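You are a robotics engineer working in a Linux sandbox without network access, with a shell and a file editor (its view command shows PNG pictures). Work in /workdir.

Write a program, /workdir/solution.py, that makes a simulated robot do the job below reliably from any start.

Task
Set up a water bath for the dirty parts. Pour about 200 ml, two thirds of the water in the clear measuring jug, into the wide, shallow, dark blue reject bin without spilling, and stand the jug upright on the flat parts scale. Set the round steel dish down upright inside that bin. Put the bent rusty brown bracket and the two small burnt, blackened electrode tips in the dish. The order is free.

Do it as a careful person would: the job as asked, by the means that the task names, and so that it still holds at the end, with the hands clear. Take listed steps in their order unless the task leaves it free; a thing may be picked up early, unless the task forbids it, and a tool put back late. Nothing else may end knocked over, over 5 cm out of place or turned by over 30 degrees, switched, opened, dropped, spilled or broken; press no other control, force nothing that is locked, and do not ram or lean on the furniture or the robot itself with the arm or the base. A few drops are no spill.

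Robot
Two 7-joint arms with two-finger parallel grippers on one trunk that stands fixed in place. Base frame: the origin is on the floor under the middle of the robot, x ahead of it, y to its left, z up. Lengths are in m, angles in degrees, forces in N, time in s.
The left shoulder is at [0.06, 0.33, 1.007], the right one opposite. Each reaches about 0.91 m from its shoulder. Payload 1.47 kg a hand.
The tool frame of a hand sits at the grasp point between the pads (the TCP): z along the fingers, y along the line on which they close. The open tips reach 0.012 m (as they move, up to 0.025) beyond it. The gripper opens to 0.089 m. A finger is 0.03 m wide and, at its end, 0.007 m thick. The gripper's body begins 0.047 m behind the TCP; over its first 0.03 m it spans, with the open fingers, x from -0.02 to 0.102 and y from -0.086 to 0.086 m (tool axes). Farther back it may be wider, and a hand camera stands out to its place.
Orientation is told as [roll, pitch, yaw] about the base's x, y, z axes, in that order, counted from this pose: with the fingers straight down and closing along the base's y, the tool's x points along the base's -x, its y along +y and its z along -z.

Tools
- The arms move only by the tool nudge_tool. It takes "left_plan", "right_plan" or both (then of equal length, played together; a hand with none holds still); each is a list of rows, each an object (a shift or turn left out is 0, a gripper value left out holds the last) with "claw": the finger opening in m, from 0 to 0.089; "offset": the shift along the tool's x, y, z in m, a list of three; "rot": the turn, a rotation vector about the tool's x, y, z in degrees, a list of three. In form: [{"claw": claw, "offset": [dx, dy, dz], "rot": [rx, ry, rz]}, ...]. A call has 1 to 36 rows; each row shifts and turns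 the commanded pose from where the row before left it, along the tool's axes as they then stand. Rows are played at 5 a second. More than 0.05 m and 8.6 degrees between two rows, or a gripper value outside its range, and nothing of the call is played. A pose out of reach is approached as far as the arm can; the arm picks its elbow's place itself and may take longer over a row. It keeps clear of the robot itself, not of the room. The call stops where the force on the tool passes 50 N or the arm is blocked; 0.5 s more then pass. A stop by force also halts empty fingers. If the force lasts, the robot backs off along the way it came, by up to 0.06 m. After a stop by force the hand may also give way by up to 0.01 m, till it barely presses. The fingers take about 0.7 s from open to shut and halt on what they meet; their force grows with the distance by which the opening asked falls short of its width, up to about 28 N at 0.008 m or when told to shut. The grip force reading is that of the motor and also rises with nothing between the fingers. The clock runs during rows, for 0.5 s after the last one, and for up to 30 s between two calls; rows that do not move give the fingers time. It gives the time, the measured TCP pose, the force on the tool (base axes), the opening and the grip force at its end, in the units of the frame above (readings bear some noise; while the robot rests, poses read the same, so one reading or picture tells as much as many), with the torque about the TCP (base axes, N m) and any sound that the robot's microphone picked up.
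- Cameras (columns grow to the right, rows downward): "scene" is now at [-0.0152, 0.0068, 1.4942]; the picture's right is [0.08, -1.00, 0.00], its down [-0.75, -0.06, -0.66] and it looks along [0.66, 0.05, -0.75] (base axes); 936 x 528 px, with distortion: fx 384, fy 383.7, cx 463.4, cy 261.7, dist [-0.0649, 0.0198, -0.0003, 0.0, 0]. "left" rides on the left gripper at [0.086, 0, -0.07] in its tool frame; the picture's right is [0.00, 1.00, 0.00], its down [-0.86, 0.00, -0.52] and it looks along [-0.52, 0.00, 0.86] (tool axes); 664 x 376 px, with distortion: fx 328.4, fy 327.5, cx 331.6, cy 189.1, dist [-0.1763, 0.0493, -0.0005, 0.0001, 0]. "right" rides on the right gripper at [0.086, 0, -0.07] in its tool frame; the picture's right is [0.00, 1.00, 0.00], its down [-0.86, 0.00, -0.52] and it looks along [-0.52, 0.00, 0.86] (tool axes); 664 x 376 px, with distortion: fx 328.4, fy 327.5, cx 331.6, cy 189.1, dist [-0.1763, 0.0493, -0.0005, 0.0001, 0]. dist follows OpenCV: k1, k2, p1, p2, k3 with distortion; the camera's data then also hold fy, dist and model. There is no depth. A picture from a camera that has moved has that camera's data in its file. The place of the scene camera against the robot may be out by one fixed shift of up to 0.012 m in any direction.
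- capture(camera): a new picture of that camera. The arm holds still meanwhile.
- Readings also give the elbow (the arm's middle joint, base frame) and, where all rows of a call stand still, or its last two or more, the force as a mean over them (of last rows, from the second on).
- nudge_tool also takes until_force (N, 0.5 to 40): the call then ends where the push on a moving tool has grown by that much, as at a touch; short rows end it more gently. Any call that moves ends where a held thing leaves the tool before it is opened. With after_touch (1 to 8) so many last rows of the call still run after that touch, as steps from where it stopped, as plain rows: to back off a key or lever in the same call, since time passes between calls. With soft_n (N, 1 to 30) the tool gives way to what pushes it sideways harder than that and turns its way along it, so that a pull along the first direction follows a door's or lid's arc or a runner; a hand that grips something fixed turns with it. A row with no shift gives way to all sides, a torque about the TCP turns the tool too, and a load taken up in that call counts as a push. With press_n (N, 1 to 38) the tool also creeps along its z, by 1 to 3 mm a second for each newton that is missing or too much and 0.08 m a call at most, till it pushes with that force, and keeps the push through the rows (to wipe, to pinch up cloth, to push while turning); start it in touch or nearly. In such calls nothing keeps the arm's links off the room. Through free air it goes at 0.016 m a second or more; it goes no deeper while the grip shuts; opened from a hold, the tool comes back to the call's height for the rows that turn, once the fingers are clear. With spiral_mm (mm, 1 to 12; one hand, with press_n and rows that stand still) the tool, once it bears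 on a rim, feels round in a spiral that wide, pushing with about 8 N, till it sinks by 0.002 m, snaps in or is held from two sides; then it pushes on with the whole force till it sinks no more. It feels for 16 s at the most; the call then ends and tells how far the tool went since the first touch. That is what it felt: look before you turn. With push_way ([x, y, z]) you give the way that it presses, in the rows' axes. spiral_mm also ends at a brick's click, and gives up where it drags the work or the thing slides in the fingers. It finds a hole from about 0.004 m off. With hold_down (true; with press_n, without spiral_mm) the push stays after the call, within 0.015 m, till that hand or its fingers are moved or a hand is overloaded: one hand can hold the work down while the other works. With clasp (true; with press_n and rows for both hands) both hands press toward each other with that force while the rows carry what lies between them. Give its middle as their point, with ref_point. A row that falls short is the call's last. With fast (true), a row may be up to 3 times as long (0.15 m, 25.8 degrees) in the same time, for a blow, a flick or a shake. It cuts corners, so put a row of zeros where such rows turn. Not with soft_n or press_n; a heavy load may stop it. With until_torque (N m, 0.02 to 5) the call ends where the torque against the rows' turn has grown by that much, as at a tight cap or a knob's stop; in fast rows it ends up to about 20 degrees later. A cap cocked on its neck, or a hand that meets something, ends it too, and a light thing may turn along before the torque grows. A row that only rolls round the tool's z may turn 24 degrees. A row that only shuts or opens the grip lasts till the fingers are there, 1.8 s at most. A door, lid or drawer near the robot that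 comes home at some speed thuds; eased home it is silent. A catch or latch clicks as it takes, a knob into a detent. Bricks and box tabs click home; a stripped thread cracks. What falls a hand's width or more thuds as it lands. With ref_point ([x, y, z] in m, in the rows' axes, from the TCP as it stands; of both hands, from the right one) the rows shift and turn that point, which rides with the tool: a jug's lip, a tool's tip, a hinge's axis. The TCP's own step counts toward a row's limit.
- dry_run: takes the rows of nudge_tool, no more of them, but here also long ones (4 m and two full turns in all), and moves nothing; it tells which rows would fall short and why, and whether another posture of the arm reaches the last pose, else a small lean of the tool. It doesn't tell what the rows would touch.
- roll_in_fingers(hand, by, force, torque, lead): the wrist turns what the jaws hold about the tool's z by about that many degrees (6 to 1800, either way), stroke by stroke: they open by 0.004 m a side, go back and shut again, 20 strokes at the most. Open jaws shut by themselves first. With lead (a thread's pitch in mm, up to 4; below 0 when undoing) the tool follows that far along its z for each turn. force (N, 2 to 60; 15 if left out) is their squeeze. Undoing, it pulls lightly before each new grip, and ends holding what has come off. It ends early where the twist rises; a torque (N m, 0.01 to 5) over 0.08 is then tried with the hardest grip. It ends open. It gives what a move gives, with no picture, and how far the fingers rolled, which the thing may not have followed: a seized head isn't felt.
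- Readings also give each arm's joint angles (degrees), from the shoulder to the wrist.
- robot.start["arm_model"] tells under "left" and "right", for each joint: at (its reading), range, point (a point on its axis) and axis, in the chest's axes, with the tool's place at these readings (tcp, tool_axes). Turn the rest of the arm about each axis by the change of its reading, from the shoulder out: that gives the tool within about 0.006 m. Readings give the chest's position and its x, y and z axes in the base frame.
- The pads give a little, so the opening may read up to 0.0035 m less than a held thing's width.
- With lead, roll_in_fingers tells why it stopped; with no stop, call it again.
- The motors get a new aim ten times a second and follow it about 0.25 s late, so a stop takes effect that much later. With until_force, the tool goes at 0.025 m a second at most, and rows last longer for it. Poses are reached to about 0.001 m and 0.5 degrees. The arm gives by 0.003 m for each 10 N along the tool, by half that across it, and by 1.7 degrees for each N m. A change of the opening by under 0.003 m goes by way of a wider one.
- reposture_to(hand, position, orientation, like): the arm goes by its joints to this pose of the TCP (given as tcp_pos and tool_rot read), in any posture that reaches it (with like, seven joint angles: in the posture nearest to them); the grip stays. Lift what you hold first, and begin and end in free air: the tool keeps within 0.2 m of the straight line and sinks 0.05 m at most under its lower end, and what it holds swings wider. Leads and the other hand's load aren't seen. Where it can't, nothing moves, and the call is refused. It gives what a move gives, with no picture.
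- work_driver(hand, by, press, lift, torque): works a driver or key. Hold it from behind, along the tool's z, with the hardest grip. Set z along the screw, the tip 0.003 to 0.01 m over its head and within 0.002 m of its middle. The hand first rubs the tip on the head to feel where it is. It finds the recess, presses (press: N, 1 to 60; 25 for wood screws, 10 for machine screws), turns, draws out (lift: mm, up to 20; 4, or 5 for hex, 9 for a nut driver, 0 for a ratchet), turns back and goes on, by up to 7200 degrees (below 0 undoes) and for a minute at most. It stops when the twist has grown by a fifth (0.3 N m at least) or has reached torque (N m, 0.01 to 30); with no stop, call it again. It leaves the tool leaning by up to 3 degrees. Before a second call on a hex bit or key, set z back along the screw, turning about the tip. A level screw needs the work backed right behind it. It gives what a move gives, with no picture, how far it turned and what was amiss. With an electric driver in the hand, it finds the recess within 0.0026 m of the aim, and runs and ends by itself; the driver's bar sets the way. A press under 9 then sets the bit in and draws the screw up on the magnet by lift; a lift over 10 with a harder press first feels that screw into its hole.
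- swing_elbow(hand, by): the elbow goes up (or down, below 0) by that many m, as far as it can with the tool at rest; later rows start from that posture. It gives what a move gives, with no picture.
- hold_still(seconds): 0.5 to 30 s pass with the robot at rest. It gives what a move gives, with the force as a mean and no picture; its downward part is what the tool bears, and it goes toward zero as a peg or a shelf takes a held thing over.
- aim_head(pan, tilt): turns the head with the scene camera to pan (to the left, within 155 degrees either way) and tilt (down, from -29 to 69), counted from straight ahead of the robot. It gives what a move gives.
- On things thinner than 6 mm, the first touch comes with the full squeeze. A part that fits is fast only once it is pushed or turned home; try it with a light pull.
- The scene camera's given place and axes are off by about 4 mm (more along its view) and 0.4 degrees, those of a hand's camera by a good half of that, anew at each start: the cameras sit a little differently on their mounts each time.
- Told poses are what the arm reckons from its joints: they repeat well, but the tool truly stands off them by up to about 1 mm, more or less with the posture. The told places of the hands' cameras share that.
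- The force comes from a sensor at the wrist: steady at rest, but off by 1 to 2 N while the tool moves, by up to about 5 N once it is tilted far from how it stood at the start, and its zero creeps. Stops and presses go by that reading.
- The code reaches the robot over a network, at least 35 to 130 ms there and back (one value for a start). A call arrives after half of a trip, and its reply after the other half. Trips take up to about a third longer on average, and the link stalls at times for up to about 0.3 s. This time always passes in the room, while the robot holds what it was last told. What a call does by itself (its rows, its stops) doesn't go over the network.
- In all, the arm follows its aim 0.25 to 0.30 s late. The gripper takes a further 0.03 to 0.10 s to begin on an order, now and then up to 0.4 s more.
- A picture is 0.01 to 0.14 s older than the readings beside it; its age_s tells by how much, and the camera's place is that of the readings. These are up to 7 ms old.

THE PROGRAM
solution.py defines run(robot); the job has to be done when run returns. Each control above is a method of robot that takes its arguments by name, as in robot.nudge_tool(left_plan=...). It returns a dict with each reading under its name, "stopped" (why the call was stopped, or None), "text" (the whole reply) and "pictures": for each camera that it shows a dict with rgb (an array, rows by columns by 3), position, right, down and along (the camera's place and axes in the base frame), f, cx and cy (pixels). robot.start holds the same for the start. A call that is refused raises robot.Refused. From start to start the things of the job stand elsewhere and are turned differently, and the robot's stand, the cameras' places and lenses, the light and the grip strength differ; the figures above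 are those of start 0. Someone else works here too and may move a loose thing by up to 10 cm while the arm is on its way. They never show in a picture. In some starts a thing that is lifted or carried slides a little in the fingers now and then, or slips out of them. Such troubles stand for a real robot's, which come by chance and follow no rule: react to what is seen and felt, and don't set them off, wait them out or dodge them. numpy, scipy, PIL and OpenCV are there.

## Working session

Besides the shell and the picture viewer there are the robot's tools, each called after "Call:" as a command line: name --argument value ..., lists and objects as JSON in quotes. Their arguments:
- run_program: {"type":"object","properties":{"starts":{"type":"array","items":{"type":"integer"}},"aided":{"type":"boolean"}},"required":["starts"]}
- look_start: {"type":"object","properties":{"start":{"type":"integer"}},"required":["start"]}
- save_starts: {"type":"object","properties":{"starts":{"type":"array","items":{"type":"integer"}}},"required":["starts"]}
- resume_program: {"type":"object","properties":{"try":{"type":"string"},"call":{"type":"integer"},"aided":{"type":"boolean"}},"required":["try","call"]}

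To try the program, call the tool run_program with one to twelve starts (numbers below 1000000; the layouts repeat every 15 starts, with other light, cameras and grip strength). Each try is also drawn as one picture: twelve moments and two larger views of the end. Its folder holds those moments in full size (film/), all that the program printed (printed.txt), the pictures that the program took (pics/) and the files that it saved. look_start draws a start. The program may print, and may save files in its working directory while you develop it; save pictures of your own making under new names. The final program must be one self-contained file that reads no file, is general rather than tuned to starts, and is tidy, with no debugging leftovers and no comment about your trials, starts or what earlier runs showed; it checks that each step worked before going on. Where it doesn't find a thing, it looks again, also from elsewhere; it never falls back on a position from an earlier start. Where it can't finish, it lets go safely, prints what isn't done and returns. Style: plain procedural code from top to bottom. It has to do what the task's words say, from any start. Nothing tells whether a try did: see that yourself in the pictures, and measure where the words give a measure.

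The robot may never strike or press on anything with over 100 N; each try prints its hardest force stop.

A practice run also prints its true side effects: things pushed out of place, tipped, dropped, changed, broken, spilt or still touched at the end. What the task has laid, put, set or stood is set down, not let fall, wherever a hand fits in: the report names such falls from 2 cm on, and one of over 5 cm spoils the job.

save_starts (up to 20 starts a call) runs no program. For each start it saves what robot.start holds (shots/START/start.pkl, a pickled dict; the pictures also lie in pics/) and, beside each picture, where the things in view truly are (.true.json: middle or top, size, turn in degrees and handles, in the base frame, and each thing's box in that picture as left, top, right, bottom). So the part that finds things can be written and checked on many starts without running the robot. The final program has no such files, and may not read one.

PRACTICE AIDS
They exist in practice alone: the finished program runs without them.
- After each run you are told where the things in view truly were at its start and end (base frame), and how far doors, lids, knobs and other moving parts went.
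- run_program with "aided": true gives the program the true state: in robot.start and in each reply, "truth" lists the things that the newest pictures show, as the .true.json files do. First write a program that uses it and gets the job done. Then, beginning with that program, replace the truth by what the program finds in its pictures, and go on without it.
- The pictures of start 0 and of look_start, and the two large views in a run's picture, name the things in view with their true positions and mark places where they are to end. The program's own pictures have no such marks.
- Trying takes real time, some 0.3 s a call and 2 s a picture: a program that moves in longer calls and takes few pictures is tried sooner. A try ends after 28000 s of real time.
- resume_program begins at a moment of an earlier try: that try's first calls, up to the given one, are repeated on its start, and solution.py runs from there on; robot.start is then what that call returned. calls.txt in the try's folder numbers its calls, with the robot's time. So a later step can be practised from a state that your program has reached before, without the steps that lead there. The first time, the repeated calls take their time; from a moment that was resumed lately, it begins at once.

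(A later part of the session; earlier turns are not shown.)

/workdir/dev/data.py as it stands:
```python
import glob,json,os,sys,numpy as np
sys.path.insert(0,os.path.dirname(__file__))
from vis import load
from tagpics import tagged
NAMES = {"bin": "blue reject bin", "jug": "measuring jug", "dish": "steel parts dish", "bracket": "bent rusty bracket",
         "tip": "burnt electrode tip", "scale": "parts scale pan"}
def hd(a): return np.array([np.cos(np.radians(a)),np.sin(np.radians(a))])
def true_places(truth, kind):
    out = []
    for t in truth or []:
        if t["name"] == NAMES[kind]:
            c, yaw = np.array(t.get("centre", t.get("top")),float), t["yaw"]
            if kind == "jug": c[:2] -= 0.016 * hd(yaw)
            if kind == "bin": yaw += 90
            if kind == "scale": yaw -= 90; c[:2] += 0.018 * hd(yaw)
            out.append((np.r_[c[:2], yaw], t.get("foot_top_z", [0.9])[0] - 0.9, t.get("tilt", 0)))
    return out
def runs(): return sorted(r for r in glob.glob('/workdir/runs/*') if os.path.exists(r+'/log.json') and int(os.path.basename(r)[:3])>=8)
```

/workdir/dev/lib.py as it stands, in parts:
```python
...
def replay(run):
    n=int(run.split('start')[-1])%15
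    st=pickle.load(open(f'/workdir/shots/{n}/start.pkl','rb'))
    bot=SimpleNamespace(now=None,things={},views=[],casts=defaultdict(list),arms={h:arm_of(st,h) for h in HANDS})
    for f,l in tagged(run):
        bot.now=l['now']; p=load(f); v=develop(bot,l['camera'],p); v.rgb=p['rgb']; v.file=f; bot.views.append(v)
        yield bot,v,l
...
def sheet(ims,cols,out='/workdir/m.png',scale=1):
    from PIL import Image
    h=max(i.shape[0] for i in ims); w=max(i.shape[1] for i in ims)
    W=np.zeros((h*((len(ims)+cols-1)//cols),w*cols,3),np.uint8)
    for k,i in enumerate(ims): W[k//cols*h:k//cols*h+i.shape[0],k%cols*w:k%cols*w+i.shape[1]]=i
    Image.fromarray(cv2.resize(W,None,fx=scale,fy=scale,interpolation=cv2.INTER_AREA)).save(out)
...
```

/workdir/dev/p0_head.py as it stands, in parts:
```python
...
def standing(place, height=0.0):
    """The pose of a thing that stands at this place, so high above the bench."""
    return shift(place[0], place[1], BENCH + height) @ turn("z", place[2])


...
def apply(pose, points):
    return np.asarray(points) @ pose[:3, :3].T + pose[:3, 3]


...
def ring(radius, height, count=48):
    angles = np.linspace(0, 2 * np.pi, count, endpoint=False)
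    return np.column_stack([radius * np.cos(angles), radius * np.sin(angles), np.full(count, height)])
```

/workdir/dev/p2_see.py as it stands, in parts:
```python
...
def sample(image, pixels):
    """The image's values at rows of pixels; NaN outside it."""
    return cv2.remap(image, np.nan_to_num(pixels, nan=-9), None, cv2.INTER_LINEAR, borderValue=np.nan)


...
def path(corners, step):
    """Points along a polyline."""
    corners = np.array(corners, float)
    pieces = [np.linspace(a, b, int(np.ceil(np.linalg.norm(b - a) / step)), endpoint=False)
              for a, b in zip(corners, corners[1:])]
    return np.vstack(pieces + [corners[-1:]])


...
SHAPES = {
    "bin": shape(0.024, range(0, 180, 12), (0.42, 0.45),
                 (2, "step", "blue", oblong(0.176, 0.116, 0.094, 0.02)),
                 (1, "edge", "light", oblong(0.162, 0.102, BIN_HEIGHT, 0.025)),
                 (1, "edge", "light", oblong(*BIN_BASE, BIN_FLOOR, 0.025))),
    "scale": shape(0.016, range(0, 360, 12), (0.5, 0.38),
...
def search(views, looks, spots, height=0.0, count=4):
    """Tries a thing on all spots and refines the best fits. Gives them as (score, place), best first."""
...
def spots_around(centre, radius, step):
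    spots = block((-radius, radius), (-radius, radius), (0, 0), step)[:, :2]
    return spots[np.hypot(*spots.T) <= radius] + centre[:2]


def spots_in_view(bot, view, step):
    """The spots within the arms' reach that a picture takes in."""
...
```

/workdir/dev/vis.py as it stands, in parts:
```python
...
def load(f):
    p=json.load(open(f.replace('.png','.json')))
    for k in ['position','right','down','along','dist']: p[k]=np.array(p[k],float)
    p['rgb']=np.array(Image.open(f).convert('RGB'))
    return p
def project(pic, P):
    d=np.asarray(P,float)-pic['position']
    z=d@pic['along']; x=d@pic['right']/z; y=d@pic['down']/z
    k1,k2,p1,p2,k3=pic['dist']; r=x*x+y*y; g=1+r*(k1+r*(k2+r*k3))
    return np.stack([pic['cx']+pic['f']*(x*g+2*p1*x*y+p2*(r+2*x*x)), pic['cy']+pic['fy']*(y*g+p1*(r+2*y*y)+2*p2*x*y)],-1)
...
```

```bash
cd /workdir/runs/011_start23; ls; cut -c1-210 trace.txt
```

```text
calls.txt
film
film.png
log.json
pics
printed.txt
solution.py
trace.txt
  10.9 look #0 scene look_around<survey
  12.7 look #1 scene look_around<survey
  14.4 look #2 scene look_around<survey
  14.4    survey bin [ 0.549 -0.025 90.   ] 8.6s
  14.4    survey scale [ 0.585 -0.535 -1.5  ] 8.6s
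  14.4    survey jug [ 0.598 -0.325  0.   ] 8.6s
  14.4    survey dish [0.418 0.253 0.   ] 8.6s
  14.4    survey bracket [ 0.694  0.329 13.75 ] 8.6s
  14.4    survey first tip [0.499 0.456 0.   ] 8.6s
  14.4    survey second tip [0.734 0.5   0.   ] 8.6s
  14.4 == outer () True
  26.3 look #3 right view_from<locate
  26.3    refind scale True [ 0.573 -0.53   0.   ] on bench err 1mm yaw 0 | 0.69@0 0.17@43 0.16@133 0.16@138 0.1s
  32.1 look #4 right view_from<locate
  32.1    refind bin True [ 0.539 -0.023 89.625] on bench err 1mm yaw -0 | 0.78@0 0.48@50 0.41@69 0.41@86 0.1s
  35.6 look #5 right view_from<locate
  35.6    refind jug True [ 0.584 -0.316  0.   ] on bench err 1mm yaw -31 | 0.74@0 0.19@10 0.13@20 0.09@54 0.0s
  41.4 look #6 right view_from<find_handle
  41.4    refind jug True [ 0.585 -0.316  0.   ] on bench err 2mm yaw -31 | 0.60@0 0.21@22 0.17@17 0.16@15 0.0s
  41.4    refind jug True [ 0.585 -0.316  0.   ] on bench err 2mm yaw -31 | 0.67@0 0.67@0 0.67@0 0.67@0 0.0s
  48.5 look #7 right view_from<find_handle
  48.5    refind jug True [ 0.585 -0.318  0.   ] on bench err 2mm yaw -31 | 0.67@0 0.19@14 0.14@19 0.14@18 0.0s
  48.5    refind jug True [ 0.585 -0.316  0.   ] on bench err 2mm yaw -31 | 0.65@0 0.65@0 0.65@0 0.65@0 0.1s
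  48.5    handle [ 0.585 -0.316 28.   ] err 2mm yaw -3
  48.5    plan take the jug: cost 0.07
  54.3 look #8 right grasp<outer
  54.3    refind jug True [ 0.583 -0.318 28.   ] on bench err 2mm yaw -3 | 0.53@0 0.53@0 0.53@0 0.53@0 0.0s
  58.8    move None off [ 0. -0.  0.] tcp [ 0.575 -0.262  1.019] z [ 0.01 -0.07 -1.  ] gap 0.036 F [0.0, -0.2, 0.4] q [10, 8, 0, 99, -4, 73, 3]
  60.1    GRASPED jug tcp [ 0.575 -0.261  1.019] z [ 0.01 -0.07 -1.  ] gap 0.0061 F [0.2, 0.2, 0.2] q [10, 8, 0, 99, -4, 73, 3]
  63.6    plan pour into the bin: cost 0.07
  70.2 look #9 scene bin_has_moved<outer
  70.2    refind bin True [ 0.548 -0.027 90.   ] on bench err 10mm yaw 0 | 0.67@0 0.65@4 0.29@61 0.27@109 0.1s
  70.2    bin moved False
  86.9    plan reach the scale: cost 0.00
  94.8 look #10 right stand_jug<serve_jug
  94.8    refind scale True [ 0.57  -0.529  0.   ] on bench err 4mm yaw 0 | 0.46@0 0.21@43 0.19@49 0.14@105 0.1s
  99.0    move stopped in row 12 (right hand): the force on the tool changed by as much as was asked; the commanded pose now lies on the row's line, as far along as the tool got off [-0.001 -0.001  0.008] tcp [
 106.4 look #11 right view_from<jug_is_served
 106.4    refind scale True [ 0.573 -0.531  0.   ] on bench err 1mm yaw 0 | 0.64@0 0.20@63 0.16@57 0.15@96 0.1s
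 106.4    DISPLAY 249
 106.4    refind jug True [ 0.555 -0.529  8.499] on scale err 1mm yaw -1 | 0.64@0 0.15@16 0.11@36 0.10@56 0.0s
 106.4 == serve_jug () True
 115.9 look #12 left view_from<locate
 115.9    refind dish True [0.414 0.251 0.   ] on bench err 2mm | 0.70@0 0.28@21 0.28@22 0.24@22 0.0s
 120.3 look #13 left view_from<locate
 120.3    refind bracket True [ 0.684  0.324 10.   ] on bench err 1mm yaw 0 | 0.77@0 0.75@1 0.49@22 0.35@36 0.1s
 120.3    grip opening 0.072 clutter 1.02 0.1s
 120.3    plan take the bracket: cost 1.08
 126.2 look #14 left grasp<outer
 126.2    refind bracket True [ 0.682  0.322 11.25 ] on bench err 4mm yaw 1 | 0.67@0 0.51@14 0.49@9 0.37@10 0.0s
 130.6    move None off [ 0.001 -0.    -0.001] tcp [0.681 0.322 0.928] z [ 0.17  0.03 -0.99] gap 0.072 F [-0.1, -0.1, 0.1] q [2, 24, 0, 94, -2, 52, 14]
 132.4    GRASPED bracket tcp [0.681 0.322 0.928] z [ 0.17  0.03 -0.99] gap 0.0436 F [0.5, -0.3, 0.2] q [2, 24, 0, 95, -2, 52, 14]
 132.4    lay room 0.0095 carry 0.100 tilt 10 0.6s
 132.4    plan reach into the dish: cost 2.19
 137.2 look #15 left lay_part<achieve
 137.2    refind dish True [0.415 0.256 0.   ] on bench err 3mm | 0.56@0 0.37@10 0.28@21 0.24@68 0.0s
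 141.9    move stopped in row 14 (left hand): the force on the tool changed by as much as was asked; the commanded pose now lies on the row's line, as far along as the tool got off [ 0.001 -0.     0.005] tcp [0
 149.7 look #16 left view_from<locate
 149.7    refind dish True [0.413 0.251 0.   ] on bench err 2mm | 0.69@0 0.33@20 0.30@20 0.29@23 0.0s
 149.7    refind bracket True [ 0.417  0.243 11.25 ] on dish err 2mm yaw 0 | 0.76@0 0.65@6 0.39@8 0.39@8 0.0s
 149.7 == lay_part ('bracket',) True
 153.5 look #17 left view_from<locate
 153.5    refind dish True [0.412 0.252 0.   ] on bench err 3mm | 0.71@0 0.32@21 0.29@20 0.27@16 0.0s
 157.7 look #18 left view_from<locate
 157.7    refind first tip True [0.495 0.453 0.   ] on bench err 2mm | 0.75@3 0.58@0 0.40@125 0.34@60 0.0s
 157.7    grip opening 0.046 clutter 0.00 0.3s
 157.7    plan take the first tip: cost 0.00
 163.7 look #19 left grasp<outer
 163.7    refind first tip True [0.496 0.454 0.   ] on bench err 1mm | 0.79@0 0.53@8 0.51@5 0.33@19 0.0s
 168.0    move None off [0.001 0.    0.001] tcp [0.497 0.454 0.929] z [-0.  0. -1.] gap 0.0461 F [0.1, -0.4, 0.2] q [-14, 0, -1, 124, 0, 57, 0]
 169.3    GRASPED first tip tcp [0.497 0.454 0.93 ] z [-0.  0. -1.] gap 0.0176 F [0.0, 0.2, 0.3] q [-14, 0, -1, 124, 0, 57, 0]
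 169.3    lay room 0.0053 carry 0.130 tilt 0 0.7s
 169.3    plan reach into the dish: cost 2.03
 179.9 look #20 left lay_part<achieve
 179.9    refind dish True [0.417 0.253 0.   ] on bench err 3mm | 0.57@0 0.26@14 0.21@46 0.21@51 0.0s
 184.4    move stopped in row 14 (left hand): the force on the tool changed by as much as was asked; the commanded pose now lies on the row's line, as far along as the tool got off [-0.    -0.     0.008] tcp [0
 193.5 look #21 left view_from<locate
 193.5    refind dish True [0.412 0.252 0.   ] on bench err 3mm | 0.73@0 0.34@22 0.30@20 0.29@20 0.0s
 193.5    refind first tip True [ 0.397  0.283 89.8  ] on dish err 2mm | 0.95@0 0.23@7 0.17@20 0.15@19 0.0s
 193.5 == lay_part ('first tip',) True
 197.2 look #22 left view_from<locate
 197.2    refind dish True [0.412 0.251 0.   ] on bench err 3mm | 0.72@0 0.32@12 0.30@15 0.30@21 0.0s
 201.7 look #23 left view_from<locate
 201.7    refind second tip True [0.73  0.496 0.   ] on bench err 2mm | 0.80@3 0.62@0 0.49@80 0.42@81 0.1s
 201.7    grip opening 0.046 clutter 0.37 0.4s
 201.7    plan take the second tip: cost 0.47
 208.3 look #24 left grasp<outer
 208.3    refind second tip True [0.73  0.497 0.   ] on bench err 1mm | 0.86@0 0.62@4 0.49@8 0.45@5 0.0s
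 213.1    move None off [-0.    -0.001 -0.001] tcp [0.729 0.495 0.93 ] z [ 0.15  0.08 -0.99] gap 0.0461 F [0.1, -0.6, -0.4] q [-12, 39, -2, 71, -1, 61, 16]
 214.3    GRASPED second tip tcp [0.729 0.496 0.93 ] z [ 0.15  0.08 -0.99] gap 0.0176 F [-0.1, -0.1, 0.0] q [-12, 39, -2, 71, -1, 61, 16]
 214.3    lay room 0.0023 carry 0.160 tilt 20 1.0s
 214.3    plan reach into the dish: cost 3.58
 222.8 look #25 left lay_part<achieve
 222.8    refind dish True [0.415 0.252 0.   ] on bench err 2mm | 0.55@0 0.48@5 0.29@34 0.23@30 0.0s
 227.4    move stopped in row 14 (left hand): the force on the tool changed by as much as was asked; the commanded pose now lies on the row's line, as far along as the tool got off [-0.001 -0.     0.008] tcp [0
 236.2 look #26 left view_from<locate
 236.2    refind dish True [0.412 0.251 0.   ] on bench err 2mm | 0.71@0 0.36@18 0.31@20 0.31@15 0.0s
 236.2    refind second tip True [ 0.431  0.28  58.69 ] on dish err 2mm | 0.86@0 0.36@7 0.23@21 0.18@20 0.0s
 236.2 == lay_part ('second tip',) True
 240.1 look #27 left view_from<locate
 240.1    refind bin True [ 0.537 -0.025 89.625] on bench err 4mm yaw -0 | 0.82@0 0.56@58 0.48@72 0.37@85 0.1s
 244.9 look #28 left view_from<locate
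 244.9    refind dish True [0.414 0.251 0.   ] on bench err 2mm | 0.70@0 0.54@8 0.36@16 0.29@19 0.2s
 244.9    plan take the dish: cost 3.24
 255.9 look #29 left grasp<outer
 255.9    refind dish True [0.419 0.249 0.   ] on bench err 6mm | 0.57@0 0.44@6 0.31@26 0.16@19 0.0s
 257.7 look #30 left grasp<outer
 257.7    refind dish True [0.419 0.249 0.   ] on bench err 6mm | 0.57@0 0.31@10 0.29@26 0.29@18 0.0s
 262.0    move None off [-0.001 -0.001 -0.   ] tcp [0.357 0.284 0.942] z [-0.   -0.58 -0.81] gap 0.0302 F [0.0, -0.1, 0.7] q [-15, -27, 0, 151, 36, 71, -158]
 264.0    GRASPED dish tcp [0.358 0.285 0.941] z [-0.01 -0.58 -0.82] gap 0.0061 F [0.2, -0.1, 0.3] q [-15, -27, 0, 150, 36, 71, -157]
 266.1    plan reach into the bin: cost 0.46
 272.1 look #31 scene bin_has_moved<outer
 272.1    refind bin True [ 0.55  -0.027 90.375] on bench err 12mm yaw 0 | 0.53@0 0.48@14 0.36@49 0.20@79 0.1s
 272.1 look #32 left bin_has_moved<outer
 272.1    refind bin True [ 0.539 -0.031 90.375] on bench err 9mm yaw 0 | 0.40@0 0.10@34 0.10@34 0.10@34 0.1s
 272.1    bin moved False
 279.6    move stopped in row 26 (left hand): the force on the tool changed by as much as was asked; the commanded pose now lies on the row's line, as far along as the tool got off [-0.    -0.001  0.007] tcp [ 
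 294.9 look #33 right view_from<locate
 294.9    refind dish True [  0.537  -0.078 -40.2  ] on bin err 3mm | 0.75@0 0.43@20 0.42@8 0.41@17 0.0s
 294.9 == place_dish () True
 300.6 look #34 right view_from<jug_is_served
 300.6    refind scale True [ 0.573 -0.529  0.   ] on bench err 1mm yaw 0 | 0.62@0 0.20@56 0.16@48 0.13@114 0.1s
 300.6    DISPLAY 249
 300.6    refind jug True [ 0.556 -0.529  8.499] on scale err 2mm yaw -1 | 0.62@0 0.12@40 0.12@25 0.10@136 0.0s
 300.6 == serve_jug () True
 305.2 look #35 right view_from<locate
 305.2    refind dish True [  0.536  -0.08  -40.2  ] on bin err 4mm | 0.77@0 0.72@6 0.41@16 0.37@17 0.0s
 305.2    refind bracket True [  0.535  -0.089 -35.   ] on dish err 1mm yaw 0 | 0.78@0 0.63@1 0.63@1 0.63@1 0.0s
 305.2 == lay_part ('bracket',) True
 308.9 look #36 right view_from<locate
 308.9    refind dish True [  0.538  -0.079 -40.2  ] on bin err 4mm | 0.79@0 0.43@19 0.40@25 0.39@22 0.0s
 308.9    refind first tip True [ 0.539 -0.047 49.6  ] on dish err 3mm | 0.85@0 0.64@4 0.46@6 0.20@18 0.0s
 308.9 == lay_part ('first tip',) True
 312.6 look #37 right view_from<locate
 312.6    refind dish True [  0.534  -0.08  -40.2  ] on bin err 3mm | 0.76@0 0.42@22 0.42@10 0.40@18 0.0s
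 312.6    refind second tip True [ 0.564 -0.074 18.49 ] on dish err 3mm | 0.69@0 0.57@4 0.27@12 0.20@18 0.0s
 312.6 == lay_part ('second tip',) True
 316.3 look #38 right view_from<locate
 316.3    refind dish True [  0.534  -0.078 -40.2  ] on bin err 2mm | 0.74@0 0.59@6 0.44@21 0.40@21 0.0s
 316.3 == place_dish () True
 316.3 == park ('left',) True
 324.3 == park ('right',) True
```

```bash
cd /workdir/runs/011_start22; cut -c1-190 trace.txt | head -150
```

```text
  10.7 look #0 scene look_around<survey
  12.4 look #1 scene look_around<survey
  14.0 look #2 scene look_around<survey
  14.0    survey bin [ 0.509  0.045 89.25 ] 7.8s
  14.0    survey scale [ 0.605 -0.553 -0.75 ] 7.8s
  14.0    survey jug [ 0.53  -0.338  0.   ] 7.8s
  14.0    survey bracket [ 0.831  0.423 48.75 ] 7.8s
  14.0    survey first tip [0.464 0.561 0.   ] 7.8s
  14.0    survey second tip [0.687 0.554 0.   ] 7.8s
  14.0 == outer () True
  24.9 look #3 right view_from<locate
  24.9    refind scale True [ 0.609 -0.544  0.   ] on bench err 1mm yaw 0 | 0.77@0 0.30@63 0.26@53 0.24@109 0.1s
  29.2 look #4 right view_from<locate
  29.2    refind bin True [ 0.512  0.05  89.625] on bench err 0mm yaw -0 | 0.88@0 0.54@51 0.53@34 0.36@86 0.1s
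  32.8 look #5 right view_from<locate
  32.8    refind jug True [ 0.53  -0.326  0.   ] on bench err 2mm yaw 164 | 0.70@0 0.17@17 0.16@14 0.14@21 0.0s
  38.4 look #6 right view_from<find_handle
  38.4    refind jug True [ 0.531 -0.326  0.   ] on bench err 1mm yaw 164 | 0.65@0 0.21@14 0.17@15 0.17@17 0.0s
  38.4    refind jug True [ 0.531 -0.325  0.   ] on bench err 2mm yaw 164 | 0.68@0 0.68@0 0.68@0 0.68@0 0.0s
  45.0 look #7 right view_from<find_handle
  45.0    refind jug True [ 0.532 -0.326  0.   ] on bench err 1mm yaw 164 | 0.63@0 0.21@23 0.19@15 0.16@31 0.0s
  45.0    refind jug True [ 0.531 -0.326  0.   ] on bench err 1mm yaw 164 | 0.66@0 0.66@0 0.66@0 0.66@0 0.1s
  45.0    handle [  0.531  -0.326 196.   ] err 1mm yaw 0
  45.0    plan take the jug: cost 0.40
  51.0 look #8 right grasp<outer
  51.0    refind jug True [  0.534  -0.326 196.   ] on bench err 2mm yaw 0 | 0.57@0 0.57@0 0.57@0 0.57@0 0.0s
  55.1    move None off [-0.001 -0.    -0.   ] tcp [ 0.486 -0.294  1.019] z [ 0.06 -0.04 -1.  ] gap 0.0356 F [-0.1, 0.0, 0.2] q [6, -12, 0, 122, -3, 67, 131]
  56.3    GRASPED jug tcp [ 0.486 -0.294  1.019] z [ 0.06 -0.04 -1.  ] gap 0.0056 F [-0.2, 0.3, 0.1] q [6, -12, 0, 122, -3, 67, 131]
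  59.7    plan pour into the bin: cost 0.33
  67.3 look #9 scene bin_has_moved<outer
  67.3    refind bin True [ 0.51   0.044 88.875] on bench err 6mm yaw -1 | 0.63@0 0.39@40 0.37@67 0.33@61 0.1s
  67.3    bin moved False
  83.7    plan reach the scale: cost 0.07
  91.5 look #10 right stand_jug<serve_jug
  91.5    refind scale True [ 0.609 -0.543  0.75 ] on bench err 1mm yaw 1 | 0.55@0 0.28@34 0.24@84 0.17@43 0.1s
  95.7    move stopped in row 12 (right hand): the force on the tool changed by as much as was asked; the commanded pose now lies on the row's line, as far along as the tool got off [ 0.001 
 103.2 look #11 right view_from<jug_is_served
 103.2    refind scale True [ 0.609 -0.543  0.   ] on bench err 2mm yaw 0 | 0.70@0 0.26@35 0.17@40 0.16@56 0.1s
 103.2    DISPLAY 257
 103.2    refind jug True [  0.591  -0.547 -84.351] on scale err 2mm yaw -1 | 0.67@0 0.13@16 0.10@35 0.09@38 0.0s
 103.2 == serve_jug () True
 110.9 look #12 scene look_around<sightings
 112.9 look #13 scene look_around<sightings
 114.8 look #14 scene look_around<sightings
 119.3 look #15 left view_from<locate
 119.3    refind dish True [0.741 0.239 0.   ] on bench err 4mm | 0.87@0 0.26@19 0.26@18 0.24@24 0.0s
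 124.6 look #16 left view_from<locate
 124.6    refind bracket True [ 0.824  0.431 67.5  ] on bench err 5mm yaw -0 | 0.76@0 0.59@15 0.51@14 0.32@13 0.1s
 124.6    grip opening 0.076 clutter 1.78 0.1s
 124.6    plan take the bracket: cost 3.21
 130.2 look #17 left grasp<outer
 130.2    refind bracket True [ 0.82   0.432 67.5  ] on bench err 2mm yaw -0 | 0.81@0 0.63@15 0.40@16 0.27@20 0.0s
 134.3    move None off [-0.     0.001 -0.001] tcp [0.815 0.434 0.936] z [ 0.59 -0.25 -0.77] gap 0.076 F [-1.7, 0.5, -1.2] q [-17, 41, 8, 78, 33, 32, -58]
 136.1    GRASPED bracket tcp [0.815 0.434 0.936] z [ 0.59 -0.24 -0.77] gap 0.0491 F [-1.7, 0.5, -1.3] q [-17, 41, 8, 78, 33, 32, -58]
 136.1    lay room 0.0047 carry 0.160 tilt 0 0.6s
 136.1    plan reach into the dish: cost 2.54
 141.4 look #18 left lay_part<achieve
 141.4    refind dish True [0.74  0.239 0.   ] on bench err 4mm | 0.64@0 0.28@21 0.28@15 0.21@24 0.0s
 145.9    move stopped in row 14 (left hand): the force on the tool changed by as much as was asked; the commanded pose now lies on the row's line, as far along as the tool got off [0.    0.
 155.3 look #19 left view_from<locate
 155.3    refind dish True [0.742 0.239 0.   ] on bench err 4mm | 0.85@0 0.44@8 0.30@18 0.29@19 0.0s
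 155.3    refind bracket True [ 0.733  0.246 53.75 ] on dish err 4mm yaw 1 | 0.82@0 0.48@2 0.48@2 0.48@2 0.0s
 155.3 == lay_part ('bracket',) True
 159.2 look #20 left view_from<locate
 159.2    refind dish True [0.739 0.239 0.   ] on bench err 3mm | 0.84@0 0.31@20 0.29@21 0.28@22 0.0s
 163.8 look #21 left view_from<locate
 163.8    refind first tip False [0.464 0.561 0.   ] on bench err 5mm | 0.78@3 0.38@126 0.36@101 0.35@78 0.0s
 168.9 look #22 left view_from<locate
 168.9    refind first tip True [0.788 0.294 0.   ] on bench err 284mm | 0.45@73 0.44@53 0.44@0 0.40@75 0.0s
 172.8 look #23 left view_from<locate
 172.8    refind first tip True [0.744 0.309 0.   ] on bench err 257mm | 0.48@0 0.48@2 0.44@91 0.44@21 0.0s
 176.8 look #24 left view_from<locate
 176.8    refind first tip True [0.781 0.3   0.   ] on bench err 276mm | 0.45@144 0.41@148 0.38@0 0.36@158 0.0s
 183.4 look #25 left view_from<locate
 183.4    refind first tip False [0.884 0.446 0.   ] on bench err 226mm | 0.64@19 0.54@8 0.48@83 0.46@124 0.0s
 187.7 look #26 left view_from<locate
 187.7    refind first tip False [0.82  0.392 0.   ] on bench err 213mm | 0.41@129 0.40@126 0.40@113 0.39@118 0.0s
 199.9 look #27 scene look_around<sightings
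 202.3 look #28 scene look_around<sightings
 204.5 look #29 scene look_around<sightings
 208.9 look #30 left view_from<look_closer
 212.7 look #31 left view_from<look_closer
 215.6 look #32 left view_from<look_closer
 224.4 look #33 right view_from<look_closer
 227.3 look #34 right view_from<look_closer
 230.4 look #35 right view_from<look_closer
 230.4 !! TROUBLE Missing('the first tip is nowhere to be seen')
 230.4 == lay_part ('first tip',) False
 240.4 look #36 left view_from<locate
 240.4    refind dish True [0.74  0.239 0.   ] on bench err 3mm | 0.84@0 0.42@7 0.32@21 0.30@20 0.0s
 246.0 look #37 left view_from<locate
 246.0    refind second tip True [0.683 0.554 0.   ] on bench err 8mm | 0.83@8 0.62@0 0.43@117 0.38@122 0.0s
 246.0    grip opening 0.046 clutter 0.00 0.2s
 246.0    plan take the second tip: cost 0.20
 251.8 look #38 left grasp<outer
 251.8    refind second tip True [0.692 0.559 0.   ] on bench err 3mm | 0.84@0 0.53@5 0.51@5 0.46@7 0.0s
 253.5 look #39 left grasp<outer
 253.5    refind second tip True [0.692 0.559 0.   ] on bench err 3mm | 0.84@0 0.59@4 0.57@4 0.25@26 0.0s
 258.0    move None off [ 0.001  0.    -0.001] tcp [0.69  0.558 0.931] z [ 0.32  0.12 -0.94] gap 0.0461 F [-0.4, 0.4, 0.0] q [-18, 27, -3, 94, 2, 39, -1]
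 259.6    GRASPED second tip tcp [0.691 0.558 0.932] z [ 0.33  0.12 -0.94] gap 0.0176 F [-0.4, 0.4, 0.4] q [-18, 27, -3, 94, 2, 39, -1]
 259.6    lay room 0.0051 carry 0.100 tilt 10 0.4s
 259.6    plan reach into the dish: cost 1.61
 266.8 look #40 left lay_part<achieve
 266.8    refind dish True [0.742 0.239 0.   ] on bench err 4mm | 0.60@0 0.26@20 0.24@17 0.21@12 0.0s
 271.3    move stopped in row 14 (left hand): the force on the tool changed by as much as was asked; the commanded pose now lies on the row's line, as far along as the tool got off [ 0.    -
 278.8 look #41 left view_from<locate
 278.8    refind dish True [0.74  0.239 0.   ] on bench err 3mm | 0.85@0 0.30@20 0.29@19 0.28@21 0.0s
 278.8    refind second tip True [  0.774   0.238 -45.259] on dish err 3mm | 0.86@0 0.67@4 0.59@4 0.20@20 0.0s
 278.8 == lay_part ('second tip',) True
 282.6 look #42 left view_from<locate
 282.6    refind bin True [ 0.514  0.047 88.875] on bench err 4mm yaw -1 | 0.74@0 0.46@27 0.44@40 0.38@88 0.1s
 287.3 look #43 left view_from<locate
 287.3    refind dish True [0.74 0.24 0.  ] on bench err 3mm | 0.85@0 0.41@6 0.30@19 0.30@19 0.0s
 287.3    plan take the dish: cost 1.92
 292.7 look #44 left grasp<outer
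 292.7    refind dish True [0.741 0.241 0.   ] on bench err 2mm | 0.66@0 0.36@9 0.33@11 0.27@29 0.0s
 297.2    move None off [0.    0.001 0.   ] tcp [0.759 0.173 0.942] z [ 0.41  0.42 -0.81] gap 0.0295 F [0.0, 1.4, 0.5] q [24, 42, -5, 70, -35, 58, 47]
 298.4    GRASPED dish tcp [0.76  0.172 0.943] z [ 0.41  0.42 -0.81] gap 0.0069 F [-1.5, 2.8, 0.9] q [24, 42, -5, 70, -35, 59, 47]
 299.7    plan reach into the bin: cost 0.25
 305.5 look #45 scene bin_has_moved<outer
 305.5    refind bin True [ 0.509  0.044 88.875] on bench err 6mm yaw -1 | 0.54@0 0.35@53 0.34@57 0.19@70 0.1s
 305.5 look #46 left bin_has_moved<outer
 305.5    refind bin True [ 0.511  0.047 89.625] on bench err 3mm yaw -0 | 0.43@0 0.14@75 0.14@75 0.14@75 0.1s
 305.5    bin moved False
 312.7    move stopped in row 26 (left hand): the force on the tool changed by as much as was asked; the commanded pose now lies on the row's line, as far along as the tool got off [ 0.001 -
 321.1 look #47 left view_from<locate
 321.1    refind dish True [ 0.521  0.096 -0.106] on bin err 4mm | 0.81@0 0.42@18 0.36@18 0.30@30 0.0s
 321.1 == place_dish () True
 330.0 look #48 right view_from<jug_is_served
 330.0    refind scale True [ 0.608 -0.544  0.   ] on bench err 2mm yaw 0 | 0.73@0 0.27@36 0.18@45 0.15@44 0.1s
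 330.0    DISPLAY 257
 330.0    refind jug True [  0.59   -0.547 -84.351] on scale err 2mm yaw -1 | 0.69@0 0.10@37 0.09@34 0.09@41 0.0s
 330.0 == serve_jug () True
 339.4 look #49 left view_from<locate
 339.4    refind dish True [ 0.518  0.094 -0.106] on bin err 5mm | 0.81@0 0.58@3 0.40@8 0.30@19 0.0s
 339.4    refind bracket True [ 0.516  0.102 46.25 ] on dish err 5mm yaw 0 | 0.80@0 0.49@19 0.49@19 0.49@19 0.0s
 339.4 == lay_part ('bracket',) True
 342.8 look #50 left view_from<locate
 342.8    refind dish True [ 0.518  0.094 -0.106] on bin err 5mm | 0.80@0 0.41@22 0.39@22 0.32@18 0.0s
 350.2 look #51 left view_from<locate
 350.2    refind first tip False [0.797 0.279 0.   ] on bench err 301mm | 0.44@118 0.38@121 0.35@125 0.34@123 0.0s
 354.7 look #52 left view_from<locate
 354.7    refind first tip False [0.684 0.556 0.   ] on bench err 478mm | 0.43@117 0.40@101 0.39@61 0.39@80 0.0s
 359.5 look #53 left view_from<locate
 359.5    refind first tip False [0.465 0.562 0.   ] on bench err 5mm | 0.77@2 0.40@126 0.36@100 0.36@51 0.0s
 364.5 look #54 left view_from<locate
 364.5    refind first tip False [0.742 0.309 0.   ] on bench err 282mm | 0.45@118 0.41@119 0.36@126 0.34@40 0.0s
 369.1 look #55 left view_from<locate
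 369.1    refind first tip False [0.884 0.446 0.   ] on bench err 478mm | 0.63@19 0.61@7 0.48@125 0.45@122 0.0s
 373.3 look #56 left view_from<locate
```

```bash
cd /workdir/dev; cat tagpics.py vis.py; ls /workdir/runs/011_start22/pics | head -20; cat > c1.py <<'EOF'
from lib import *
import sys
run=sys.argv[1]; want={int(a.split(':')[0]):a.split(':')[1:] for a in sys.argv[2:]}
ims=[]
for k,(bot,v,l) in enumerate(replay(run)):
    if k in want:
        x,y=map(float,want[k])
        u=project(v,np.array([[x,y,0.909]]))[0][0]
        c=cv2.getRectSubPix(v.rgb,(64,64),(float(u[0]),float(u[1])))
        ims.append(cv2.resize(c,None,fx=5,fy=5,interpolation=cv2.INTER_CUBIC))
        px=project(v, apply(standing((x,y,0)), np.vstack([ring(0.008, 0.003, 12), ring(0.003, 0.009, 3)]))[None])[0]
        print(k,'red',sample(v.red,px)[0].round(2),'\n  blue',sample(v.blue,px)[0].round(2))
    if k>max(want): break
sheet(ims,4)
EOF
python c1.py /workdir/runs/011_start22 21:0.464:0.563 22:0.788:0.294 23:0.744:0.309 24:0.781:0.3 25:0.884:0.446 37:0.686:0.556 38:0.692:0.559 41:0.774:0.238
```

```text
import json,glob,sys,os
def tagged(run):
    log=json.load(open(run+'/log.json'))
    fs=sorted([f for f in glob.glob(run+'/pics/*.png') if not os.path.basename(f).startswith('000_')], key=lambda f:int(os.path.basename(f).split('_')[0]))
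    assert len(fs)==len(log),(len(fs),len(log))
    return list(zip(fs,log))
if __name__=='__main__':
    for f,l in tagged(sys.argv[1]):
        if any(l['tag'].startswith(t) for t in sys.argv[2:]): print(f)
import numpy as np, cv2, json
from PIL import Image
def load(f):
    p=json.load(open(f.replace('.png','.json')))
    for k in ['position','right','down','along','dist']: p[k]=np.array(p[k],float)
    p['rgb']=np.array(Image.open(f).convert('RGB'))
    return p
def project(pic, P):
    d=np.asarray(P,float)-pic['position']
    z=d@pic['along']; x=d@pic['right']/z; y=d@pic['down']/z
    k1,k2,p1,p2,k3=pic['dist']; r=x*x+y*y; g=1+r*(k1+r*(k2+r*k3))
    return np.stack([pic['cx']+pic['f']*(x*g+2*p1*x*y+p2*(r+2*x*x)), pic['cy']+pic['fy']*(y*g+p1*(r+2*y*y)+2*p2*x*y)],-1)
def planeview(pic,o,u,v,ur,vr,res):
    U,V=np.meshgrid(np.arange(ur[0],ur[1],res),np.arange(vr[1],vr[0],-res))
    px=project(pic,o+U[...,None]*u+V[...,None]*v).astype(np.float32)
    return cv2.remap(pic['rgb'],px[...,0],px[...,1],cv2.INTER_CUBIC)
000_left.json
000_left.png
000_right.json
000_right.png
000_scene.json
000_scene.png
007_scene.json
007_scene.png
009_scene.json
009_scene.png
011_scene.json
011_scene.png
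015_right.json
015_right.png
020_right.json
020_right.png
023_right.json
023_right.png
028_right.json
028_right.png
21 red [ 0.02  0.02  0.02  0.01  0.05  0.07  0.03  0.01  0.01  0.01 -0.    0.    0.02  0.03  0.06] 
  blue [-0.03 -0.03 -0.03 -0.03 -0.03 -0.03 -0.    0.    0.    0.   -0.    0.   -0.03 -0.01 -0.03]
22 red [0.25 0.14 0.13 0.24 0.29 0.28 0.25 0.04 0.03 0.13 0.15 0.19 0.26 0.28 0.23] 
  blue [-0.17 -0.1  -0.08 -0.14 -0.18 -0.16 -0.18 -0.05 -0.05 -0.11 -0.1  -0.13 -0.17 -0.17 -0.16]
23 red [0.23 0.11 0.06 0.01 0.03 0.09 0.2  0.15 0.03 0.01 0.04 0.21 0.25 0.17 0.22] 
  blue [-0.16 -0.09 -0.06 -0.03 -0.04 -0.09 -0.14 -0.12 -0.05 -0.04 -0.05 -0.12 -0.17 -0.15 -0.14]
24 red [ 0.06  0.03  0.04  0.04  0.04  0.07  0.07  0.04 -0.    0.04  0.04  0.06  0.07  0.1   0.07] 
  blue [-0.08 -0.06 -0.05 -0.06 -0.07 -0.07 -0.07 -0.05 -0.03 -0.06 -0.07 -0.07 -0.09 -0.08 -0.07]
25 red [ 0.03  0.   -0.02  0.01  0.02  0.   -0.03 -0.   -0.02  0.13  0.    0.04  0.02  0.01  0.07] 
  blue [-0.02  0.01  0.   -0.01  0.   -0.01 -0.02 -0.01 -0.03 -0.25  0.   -0.02  0.   -0.01 -0.07]
37 red [ 0.04  0.03  0.02  0.04  0.   -0.    0.   -0.    0.    0.01  0.    0.07  0.03  0.24  0.18] 
  blue [-0.01 -0.02 -0.02 -0.01  0.    0.    0.01  0.01  0.01  0.01  0.    0.01 -0.02 -0.13 -0.07]
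38 red [0.03 0.02 0.02 0.01 0.04 0.03 0.03 0.03 0.03 0.01 0.02 0.03 0.01 0.03 0.02] 
  blue [-0.01 -0.01 -0.01 -0.01 -0.01 -0.02 -0.03 -0.03 -0.02 -0.02  0.   -0.01  0.01 -0.01 -0.02]
41 red [ 0.03  0.02  0.01 -0.    0.01  0.02 -0.01 -0.   -0.   -0.    0.03  0.04  0.03  0.15  0.09] 
  blue [-0.03 -0.03 -0.04 -0.01 -0.04 -0.05 -0.02 -0.01 -0.   -0.   -0.04 -0.01 -0.03 -0.09 -0.08]
```

View /workdir/m.png

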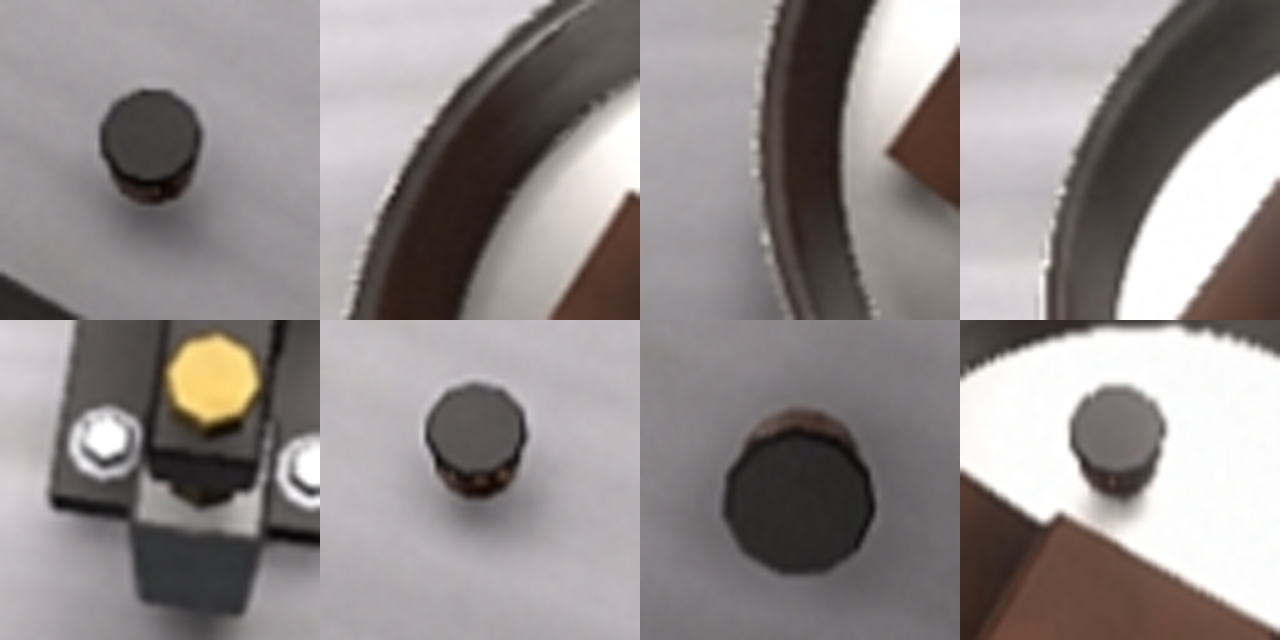

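```bash
cd /workdir/dev; cat > tipdata.py <<'EOF'
from lib import *
import os
rows=[]
for run in sys.argv[2:] or runs():
    for k,(bot,v,l) in enumerate(replay(run)):
        bot.views[:]=[]
        spots=spots_in_view(bot,v,0.004)
        if not len(spots): continue
        if l['camera']=='scene' and not (l['tag'].startswith(('survey','look_around'))): continue
        tr=true_places(l['truth'],'tip')
        for s,p in search([v],SHAPES['tip'],spots,0,8):
            if s<0.3: continue
            px,sc=project(v,np.array([[p[0],p[1],0.909]])); u=px[0]; sc=float(sc[0,0])
            # label by pixel distance
            lab=0
            for q,h,t in tr:
                w=project(v,np.array([[q[0],q[1],0.909+h]]))[0][0]
                if np.hypot(*(w-u))/sc<(0.03 if l['camera']=='scene' else 0.014): lab=1 if h<0.005 else 2
            n=int(np.ceil(0.035*sc))+2
            crop=lambda im: cv2.getRectSubPix(np.float32(im),(2*n+1,2*n+1),(float(u[0]),float(u[1])))
            rows.append(dict(run=os.path.basename(run),k=k,cam=l['camera'],tag=l['tag'],s=s,p=p,lab=lab,sc=sc,n=n,
                 light=crop(v.light),red=crop(v.red),blue=crop(v.blue),hid=crop(v.hidden),rgb=cv2.getRectSubPix(v.rgb,(2*n+1,2*n+1),(float(u[0]),float(u[1])))))
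pickle.dump(rows,open(sys.argv[1],'wb')); print(len(rows))
EOF
R=($(python -c "from data import *; print(*runs())")); (python tipdata.py /tmp/tipsA.pkl ${R[@]:0:5} & python tipdata.py /tmp/tipsB.pkl ${R[@]:5}; wait)
```

```text
1106
1617
```

```bash
cd /workdir/dev; cat > tipfeat.py <<'EOF'
from lib import *
rows=pickle.load(open('/tmp/tipsA.pkl','rb'))+pickle.load(open('/tmp/tipsB.pkl','rb'))
def feats(r):
    n,sc=r['n'],r['sc']
    def S(im,P): return sample(im,np.float32(P*sc+n)[None])[0]
    disc=spots_around(np.zeros(2),0.013,0.001); core=spots_around(np.zeros(2),0.006,0.002)
    inner=np.median(S(r['light'],core))
    out=S(r['light'],ring(0.019,0,24)[:,:2])
    r['free']=np.mean(out>inner+0.35)
    r['hole']=np.max(S(r['light'],spots_around(np.zeros(2),0.004,0.001)))-inner
    red,blue=S(r['red'],disc),S(r['blue'],disc)
    r['cop']=np.max(np.minimum(red,red*2.2+blue))
    r['inner']=inner
for r in rows: feats(r)
if __name__=='__main__':
  for cam in('scene','hand'):
    R=[r for r in rows if (r['cam']=='scene')==(cam=='scene')]
    T=[r for r in R if r['lab']==1]; F=[r for r in R if r['lab']==0]
    print(cam,len(T),len(F))
    for key in('s','free','cop','hole','inner'):
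        print('  ',key,'true',np.percentile([r[key] for r in T],[0,2,5,10,25,50,90,100]),'false',np.percentile([r[key] for r in F],[0,10,50,75,90,95,99,100]))
    F2=sorted([r for r in F if r['free']>=0.66 and r['s']>0.4],key=lambda r:-r['cop'])
    print('  false with free',len(F2),[(round(r['s'],2),round(r['free'],2),round(float(r['cop']),3)) for r in F2[:30]])
    T2=sorted(T,key=lambda r:r['cop'])[:16]; T3=sorted(T,key=lambda r:r['free'])[:16]
    print('  low cop',[(round(r['s'],2),round(float(r['cop']),3),r['tag'][:9]) for r in T2]); print('  low free',[(round(r['s'],2),round(r['free'],2),r['tag'][:9]) for r in T3])
    sheet([cv2.resize(r['rgb'],(80,80),interpolation=cv2.INTER_CUBIC) for r in (F2+F2[-1:]*48)[:48]+T2+T3],16,f'/workdir/m_{cam}.png')
EOF
python tipfeat.py; cd ..; python -c "
from PIL import Image
a,b=Image.open('m_scene.png'),Image.open('m_hand.png'); c=Image.new('RGB',(a.width,a.height*2+20)); c.paste(a,(0,0)); c.paste(b,(0,a.height+20)); c.save('m.png')"
```

```text
scene 100 212
   s true [0.444 0.476 0.49  0.51  0.593 0.67  0.751 0.791] false [0.376 0.415 0.479 0.532 0.584 0.659 0.695 0.71 ]
   free true [0.    0.    0.823 0.875 1.    1.    1.    1.   ] false [0.    0.    0.125 0.667 0.829 0.833 0.875 0.875]
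   cop true [0.242 0.269 0.29  0.297 0.338 0.367 0.421 0.501] false [-0.02   0.003  0.015  0.027  0.046  0.067  0.098  0.439]
   hole true [0.016 0.049 0.115 0.134 0.176 0.254 0.533 0.817] false [0.007 0.017 0.101 0.182 0.286 0.329 0.382 0.404]
   inner true [-1.217 -1.207 -1.155 -1.115 -1.067 -0.985 -0.606  0.084] false [-1.236 -0.531 -0.277  0.091  0.314  0.334  0.369  0.511]
  false with free 57 [(np.float64(0.43), np.float64(0.75), 0.098), (np.float64(0.61), np.float64(0.83), 0.082), (np.float64(0.58), np.float64(0.83), 0.074), (np.float64(0.66), np.float64(0.88), 0.063), (np.float64(0.62), np.float64(0.79), 0.046), (np.float64(0.67), np.float64(0.88), 0.045), (np.float64(0.57), np.float64(0.79), 0.041), (np.float64(0.69), np.float64(0.83), 0.037), (np.float64(0.45), np.float64(0.83), 0.036), (np.float64(0.66), np.float64(0.88), 0.036), (np.float64(0.67), np.float64(0.83), 0.035), (np.float64(0.41), np.float64(0.83), 0.032), (np.float64(0.46), np.float64(0.75), 0.031), (np.float64(0.71), np.float64(0.83), 0.03), (np.float64(0.5), np.float64(0.67), 0.027), (np.float64(0.48), np.float64(0.79), 0.024), (np.float64(0.45), np.float64(0.88), 0.022), (np.float64(0.46), np.float64(0.83), 0.021), (np.float64(0.52), np.float64(0.71), 0.02), (np.float64(0.45), np.float64(0.67), 0.018), (np.float64(0.65), np.float64(0.83), 0.018), (np.float64(0.68), np.float64(0.83), 0.017), (np.float64(0.69), np.float64(0.83), 0.017), (np.float64(0.47), np.float64(0.75), 0.017), (np.float64(0.48), np.float64(0.75), 0.017), (np.float64(0.47), np.float64(0.75), 0.016), (np.float64(0.48), np.float64(0.75), 0.016), (np.float64(0.66), np.float64(0.83), 0.016), (np.float64(0.71), np.float64(0.83), 0.015), (np.float64(0.46), np.float64(0.71), 0.015)]
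  low cop [(np.float64(0.52), 0.242, 'survey'), (np.float64(0.61), 0.268, 'survey'), (np.float64(0.49), 0.269, 'survey'), (np.float64(0.65), 0.282, 'survey'), (np.float64(0.64), 0.283, 'survey'), (np.float64(0.61), 0.29, 'look_arou'), (np.float64(0.68), 0.291, 'survey'), (np.float64(0.67), 0.292, 'look_arou'), (np.float64(0.6), 0.294, 'look_arou'), (np.float64(0.51), 0.295, 'survey'), (np.float64(0.58), 0.298, 'survey'), (np.float64(0.79), 0.298, 'look_arou'), (np.float64(0.67), 0.299, 'look_arou'), (np.float64(0.57), 0.301, 'survey'), (np.float64(0.59), 0.304, 'survey'), (np.float64(0.59), 0.308, 'look_arou')]
  low free [(np.float64(0.48), np.float64(0.0), 'survey'), (np.float64(0.48), np.float64(0.0), 'survey'), (np.float64(0.45), np.float64(0.0), 'survey'), (np.float64(0.51), np.float64(0.46), 'survey'), (np.float64(0.44), np.float64(0.62), 'survey'), (np.float64(0.49), np.float64(0.83), 'survey'), (np.float64(0.6), np.float64(0.83), 'survey'), (np.float64(0.62), np.float64(0.88), 'survey'), (np.float64(0.66), np.float64(0.88), 'survey'), (np.float64(0.51), np.float64(0.88), 'look_arou'), (np.float64(0.55), np.float64(0.88), 'look_arou'), (np.float64(0.53), np.float64(0.92), 'look_arou'), (np.float64(0.73), np.float64(1.0), 'survey'), (np.float64(0.7), np.float64(1.0), 'survey'), (np.float64(0.75), np.float64(1.0), 'survey'), (np.float64(0.72), np.float64(1.0), 'survey')]
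hand 181 2211
   s true [0.336 0.35  0.386 0.426 0.508 0.618 0.834 0.875] false [0.3   0.322 0.372 0.408 0.455 0.491 0.613 0.705]
   free true [0.042 0.458 0.625 0.667 0.875 1.    1.    1.   ] false [0.    0.    0.    0.667 0.833 0.875 1.    1.   ]
   cop true [0.035 0.076 0.177 0.234 0.343 0.395 0.451 0.532] false [-0.075  0.006  0.021  0.05   0.192  0.371  0.456  0.617]
   hole true [0.016 0.02  0.027 0.037 0.156 0.283 0.658 1.072] false [0.002 0.022 0.074 0.201 0.428 0.62  1.256 1.699]
   inner true [-1.873 -1.729 -1.68  -1.527 -1.251 -1.02  -0.631  0.09 ] false [-2.611 -1.284 -0.261 -0.015  0.133  0.216  0.351  0.666]
  false with free 285 [(np.float64(0.42), np.float64(1.0), 0.503), (np.float64(0.45), np.float64(0.92), 0.487), (np.float64(0.58), np.float64(0.96), 0.486), (np.float64(0.41), np.float64(0.92), 0.466), (np.float64(0.44), np.float64(0.67), 0.458), (np.float64(0.43), np.float64(0.92), 0.457), (np.float64(0.42), np.float64(0.88), 0.455), (np.float64(0.5), np.float64(0.88), 0.452), (np.float64(0.4), np.float64(0.92), 0.449), (np.float64(0.42), np.float64(0.88), 0.446), (np.float64(0.44), np.float64(0.88), 0.439), (np.float64(0.44), np.float64(0.88), 0.435), (np.float64(0.41), np.float64(0.67), 0.435), (np.float64(0.41), np.float64(0.88), 0.434), (np.float64(0.43), np.float64(0.88), 0.433), (np.float64(0.42), np.float64(0.67), 0.424), (np.float64(0.42), np.float64(0.88), 0.424), (np.float64(0.41), np.float64(0.71), 0.42), (np.float64(0.43), np.float64(1.0), 0.419), (np.float64(0.47), np.float64(0.88), 0.414), (np.float64(0.42), np.float64(0.88), 0.412), (np.float64(0.4), np.float64(0.67), 0.409), (np.float64(0.46), np.float64(0.67), 0.406), (np.float64(0.49), np.float64(0.83), 0.402), (np.float64(0.42), np.float64(0.71), 0.398), (np.float64(0.52), np.float64(0.88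), 0.398), (np.float64(0.43), np.float64(1.0), 0.394), (np.float64(0.45), np.float64(0.67), 0.392), (np.float64(0.43), np.float64(0.79), 0.391), (np.float64(0.45), np.float64(0.67), 0.387)]
  low cop [(np.float64(0.8), 0.035, 'view'), (np.float64(0.52), 0.036, 'view'), (np.float64(0.81), 0.038, 'view'), (np.float64(0.61), 0.046, 'view'), (np.float64(0.74), 0.095, 'view_from'), (np.float64(0.74), 0.101, 'view'), (np.float64(0.61), 0.11, 'jug ready'), (np.float64(0.75), 0.126, 'view_from'), (np.float64(0.75), 0.177, 'view_from'), (np.float64(0.49), 0.177, 'view_from'), (np.float64(0.57), 0.178, 'view_from'), (np.float64(0.8), 0.182, 'view_from'), (np.float64(0.6), 0.182, 'view_from'), (np.float64(0.59), 0.214, 'view'), (np.float64(0.82), 0.22, 'view'), (np.float64(0.84), 0.222, 'grasp<out')]
  low free [(np.float64(0.37), np.float64(0.04), 'part hove'), (np.float64(0.47), np.float64(0.42), 'view'), (np.float64(0.55), np.float64(0.46), 'part shut'), (np.float64(0.45), np.float64(0.46), 'part shut'), (np.float64(0.5), np.float64(0.46), 'part shut'), (np.float64(0.4), np.float64(0.58), 'part shut'), (np.float64(0.54), np.float64(0.58), 'part shut'), (np.float64(0.35), np.float64(0.58), 'part shut'), (np.float64(0.46), np.float64(0.62), 'part shut'), (np.float64(0.44), np.float64(0.62), 'part shut'), (np.float64(0.39), np.float64(0.62), 'part shut'), (np.float64(0.39), np.float64(0.62), 'part shut'), (np.float64(0.4), np.float64(0.62), 'part shut'), (np.float64(0.36), np.float64(0.62), 'part shut'), (np.float64(0.34), np.float64(0.62), 'part shut'), (np.float64(0.43), np.float64(0.67), 'part shut')]
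```

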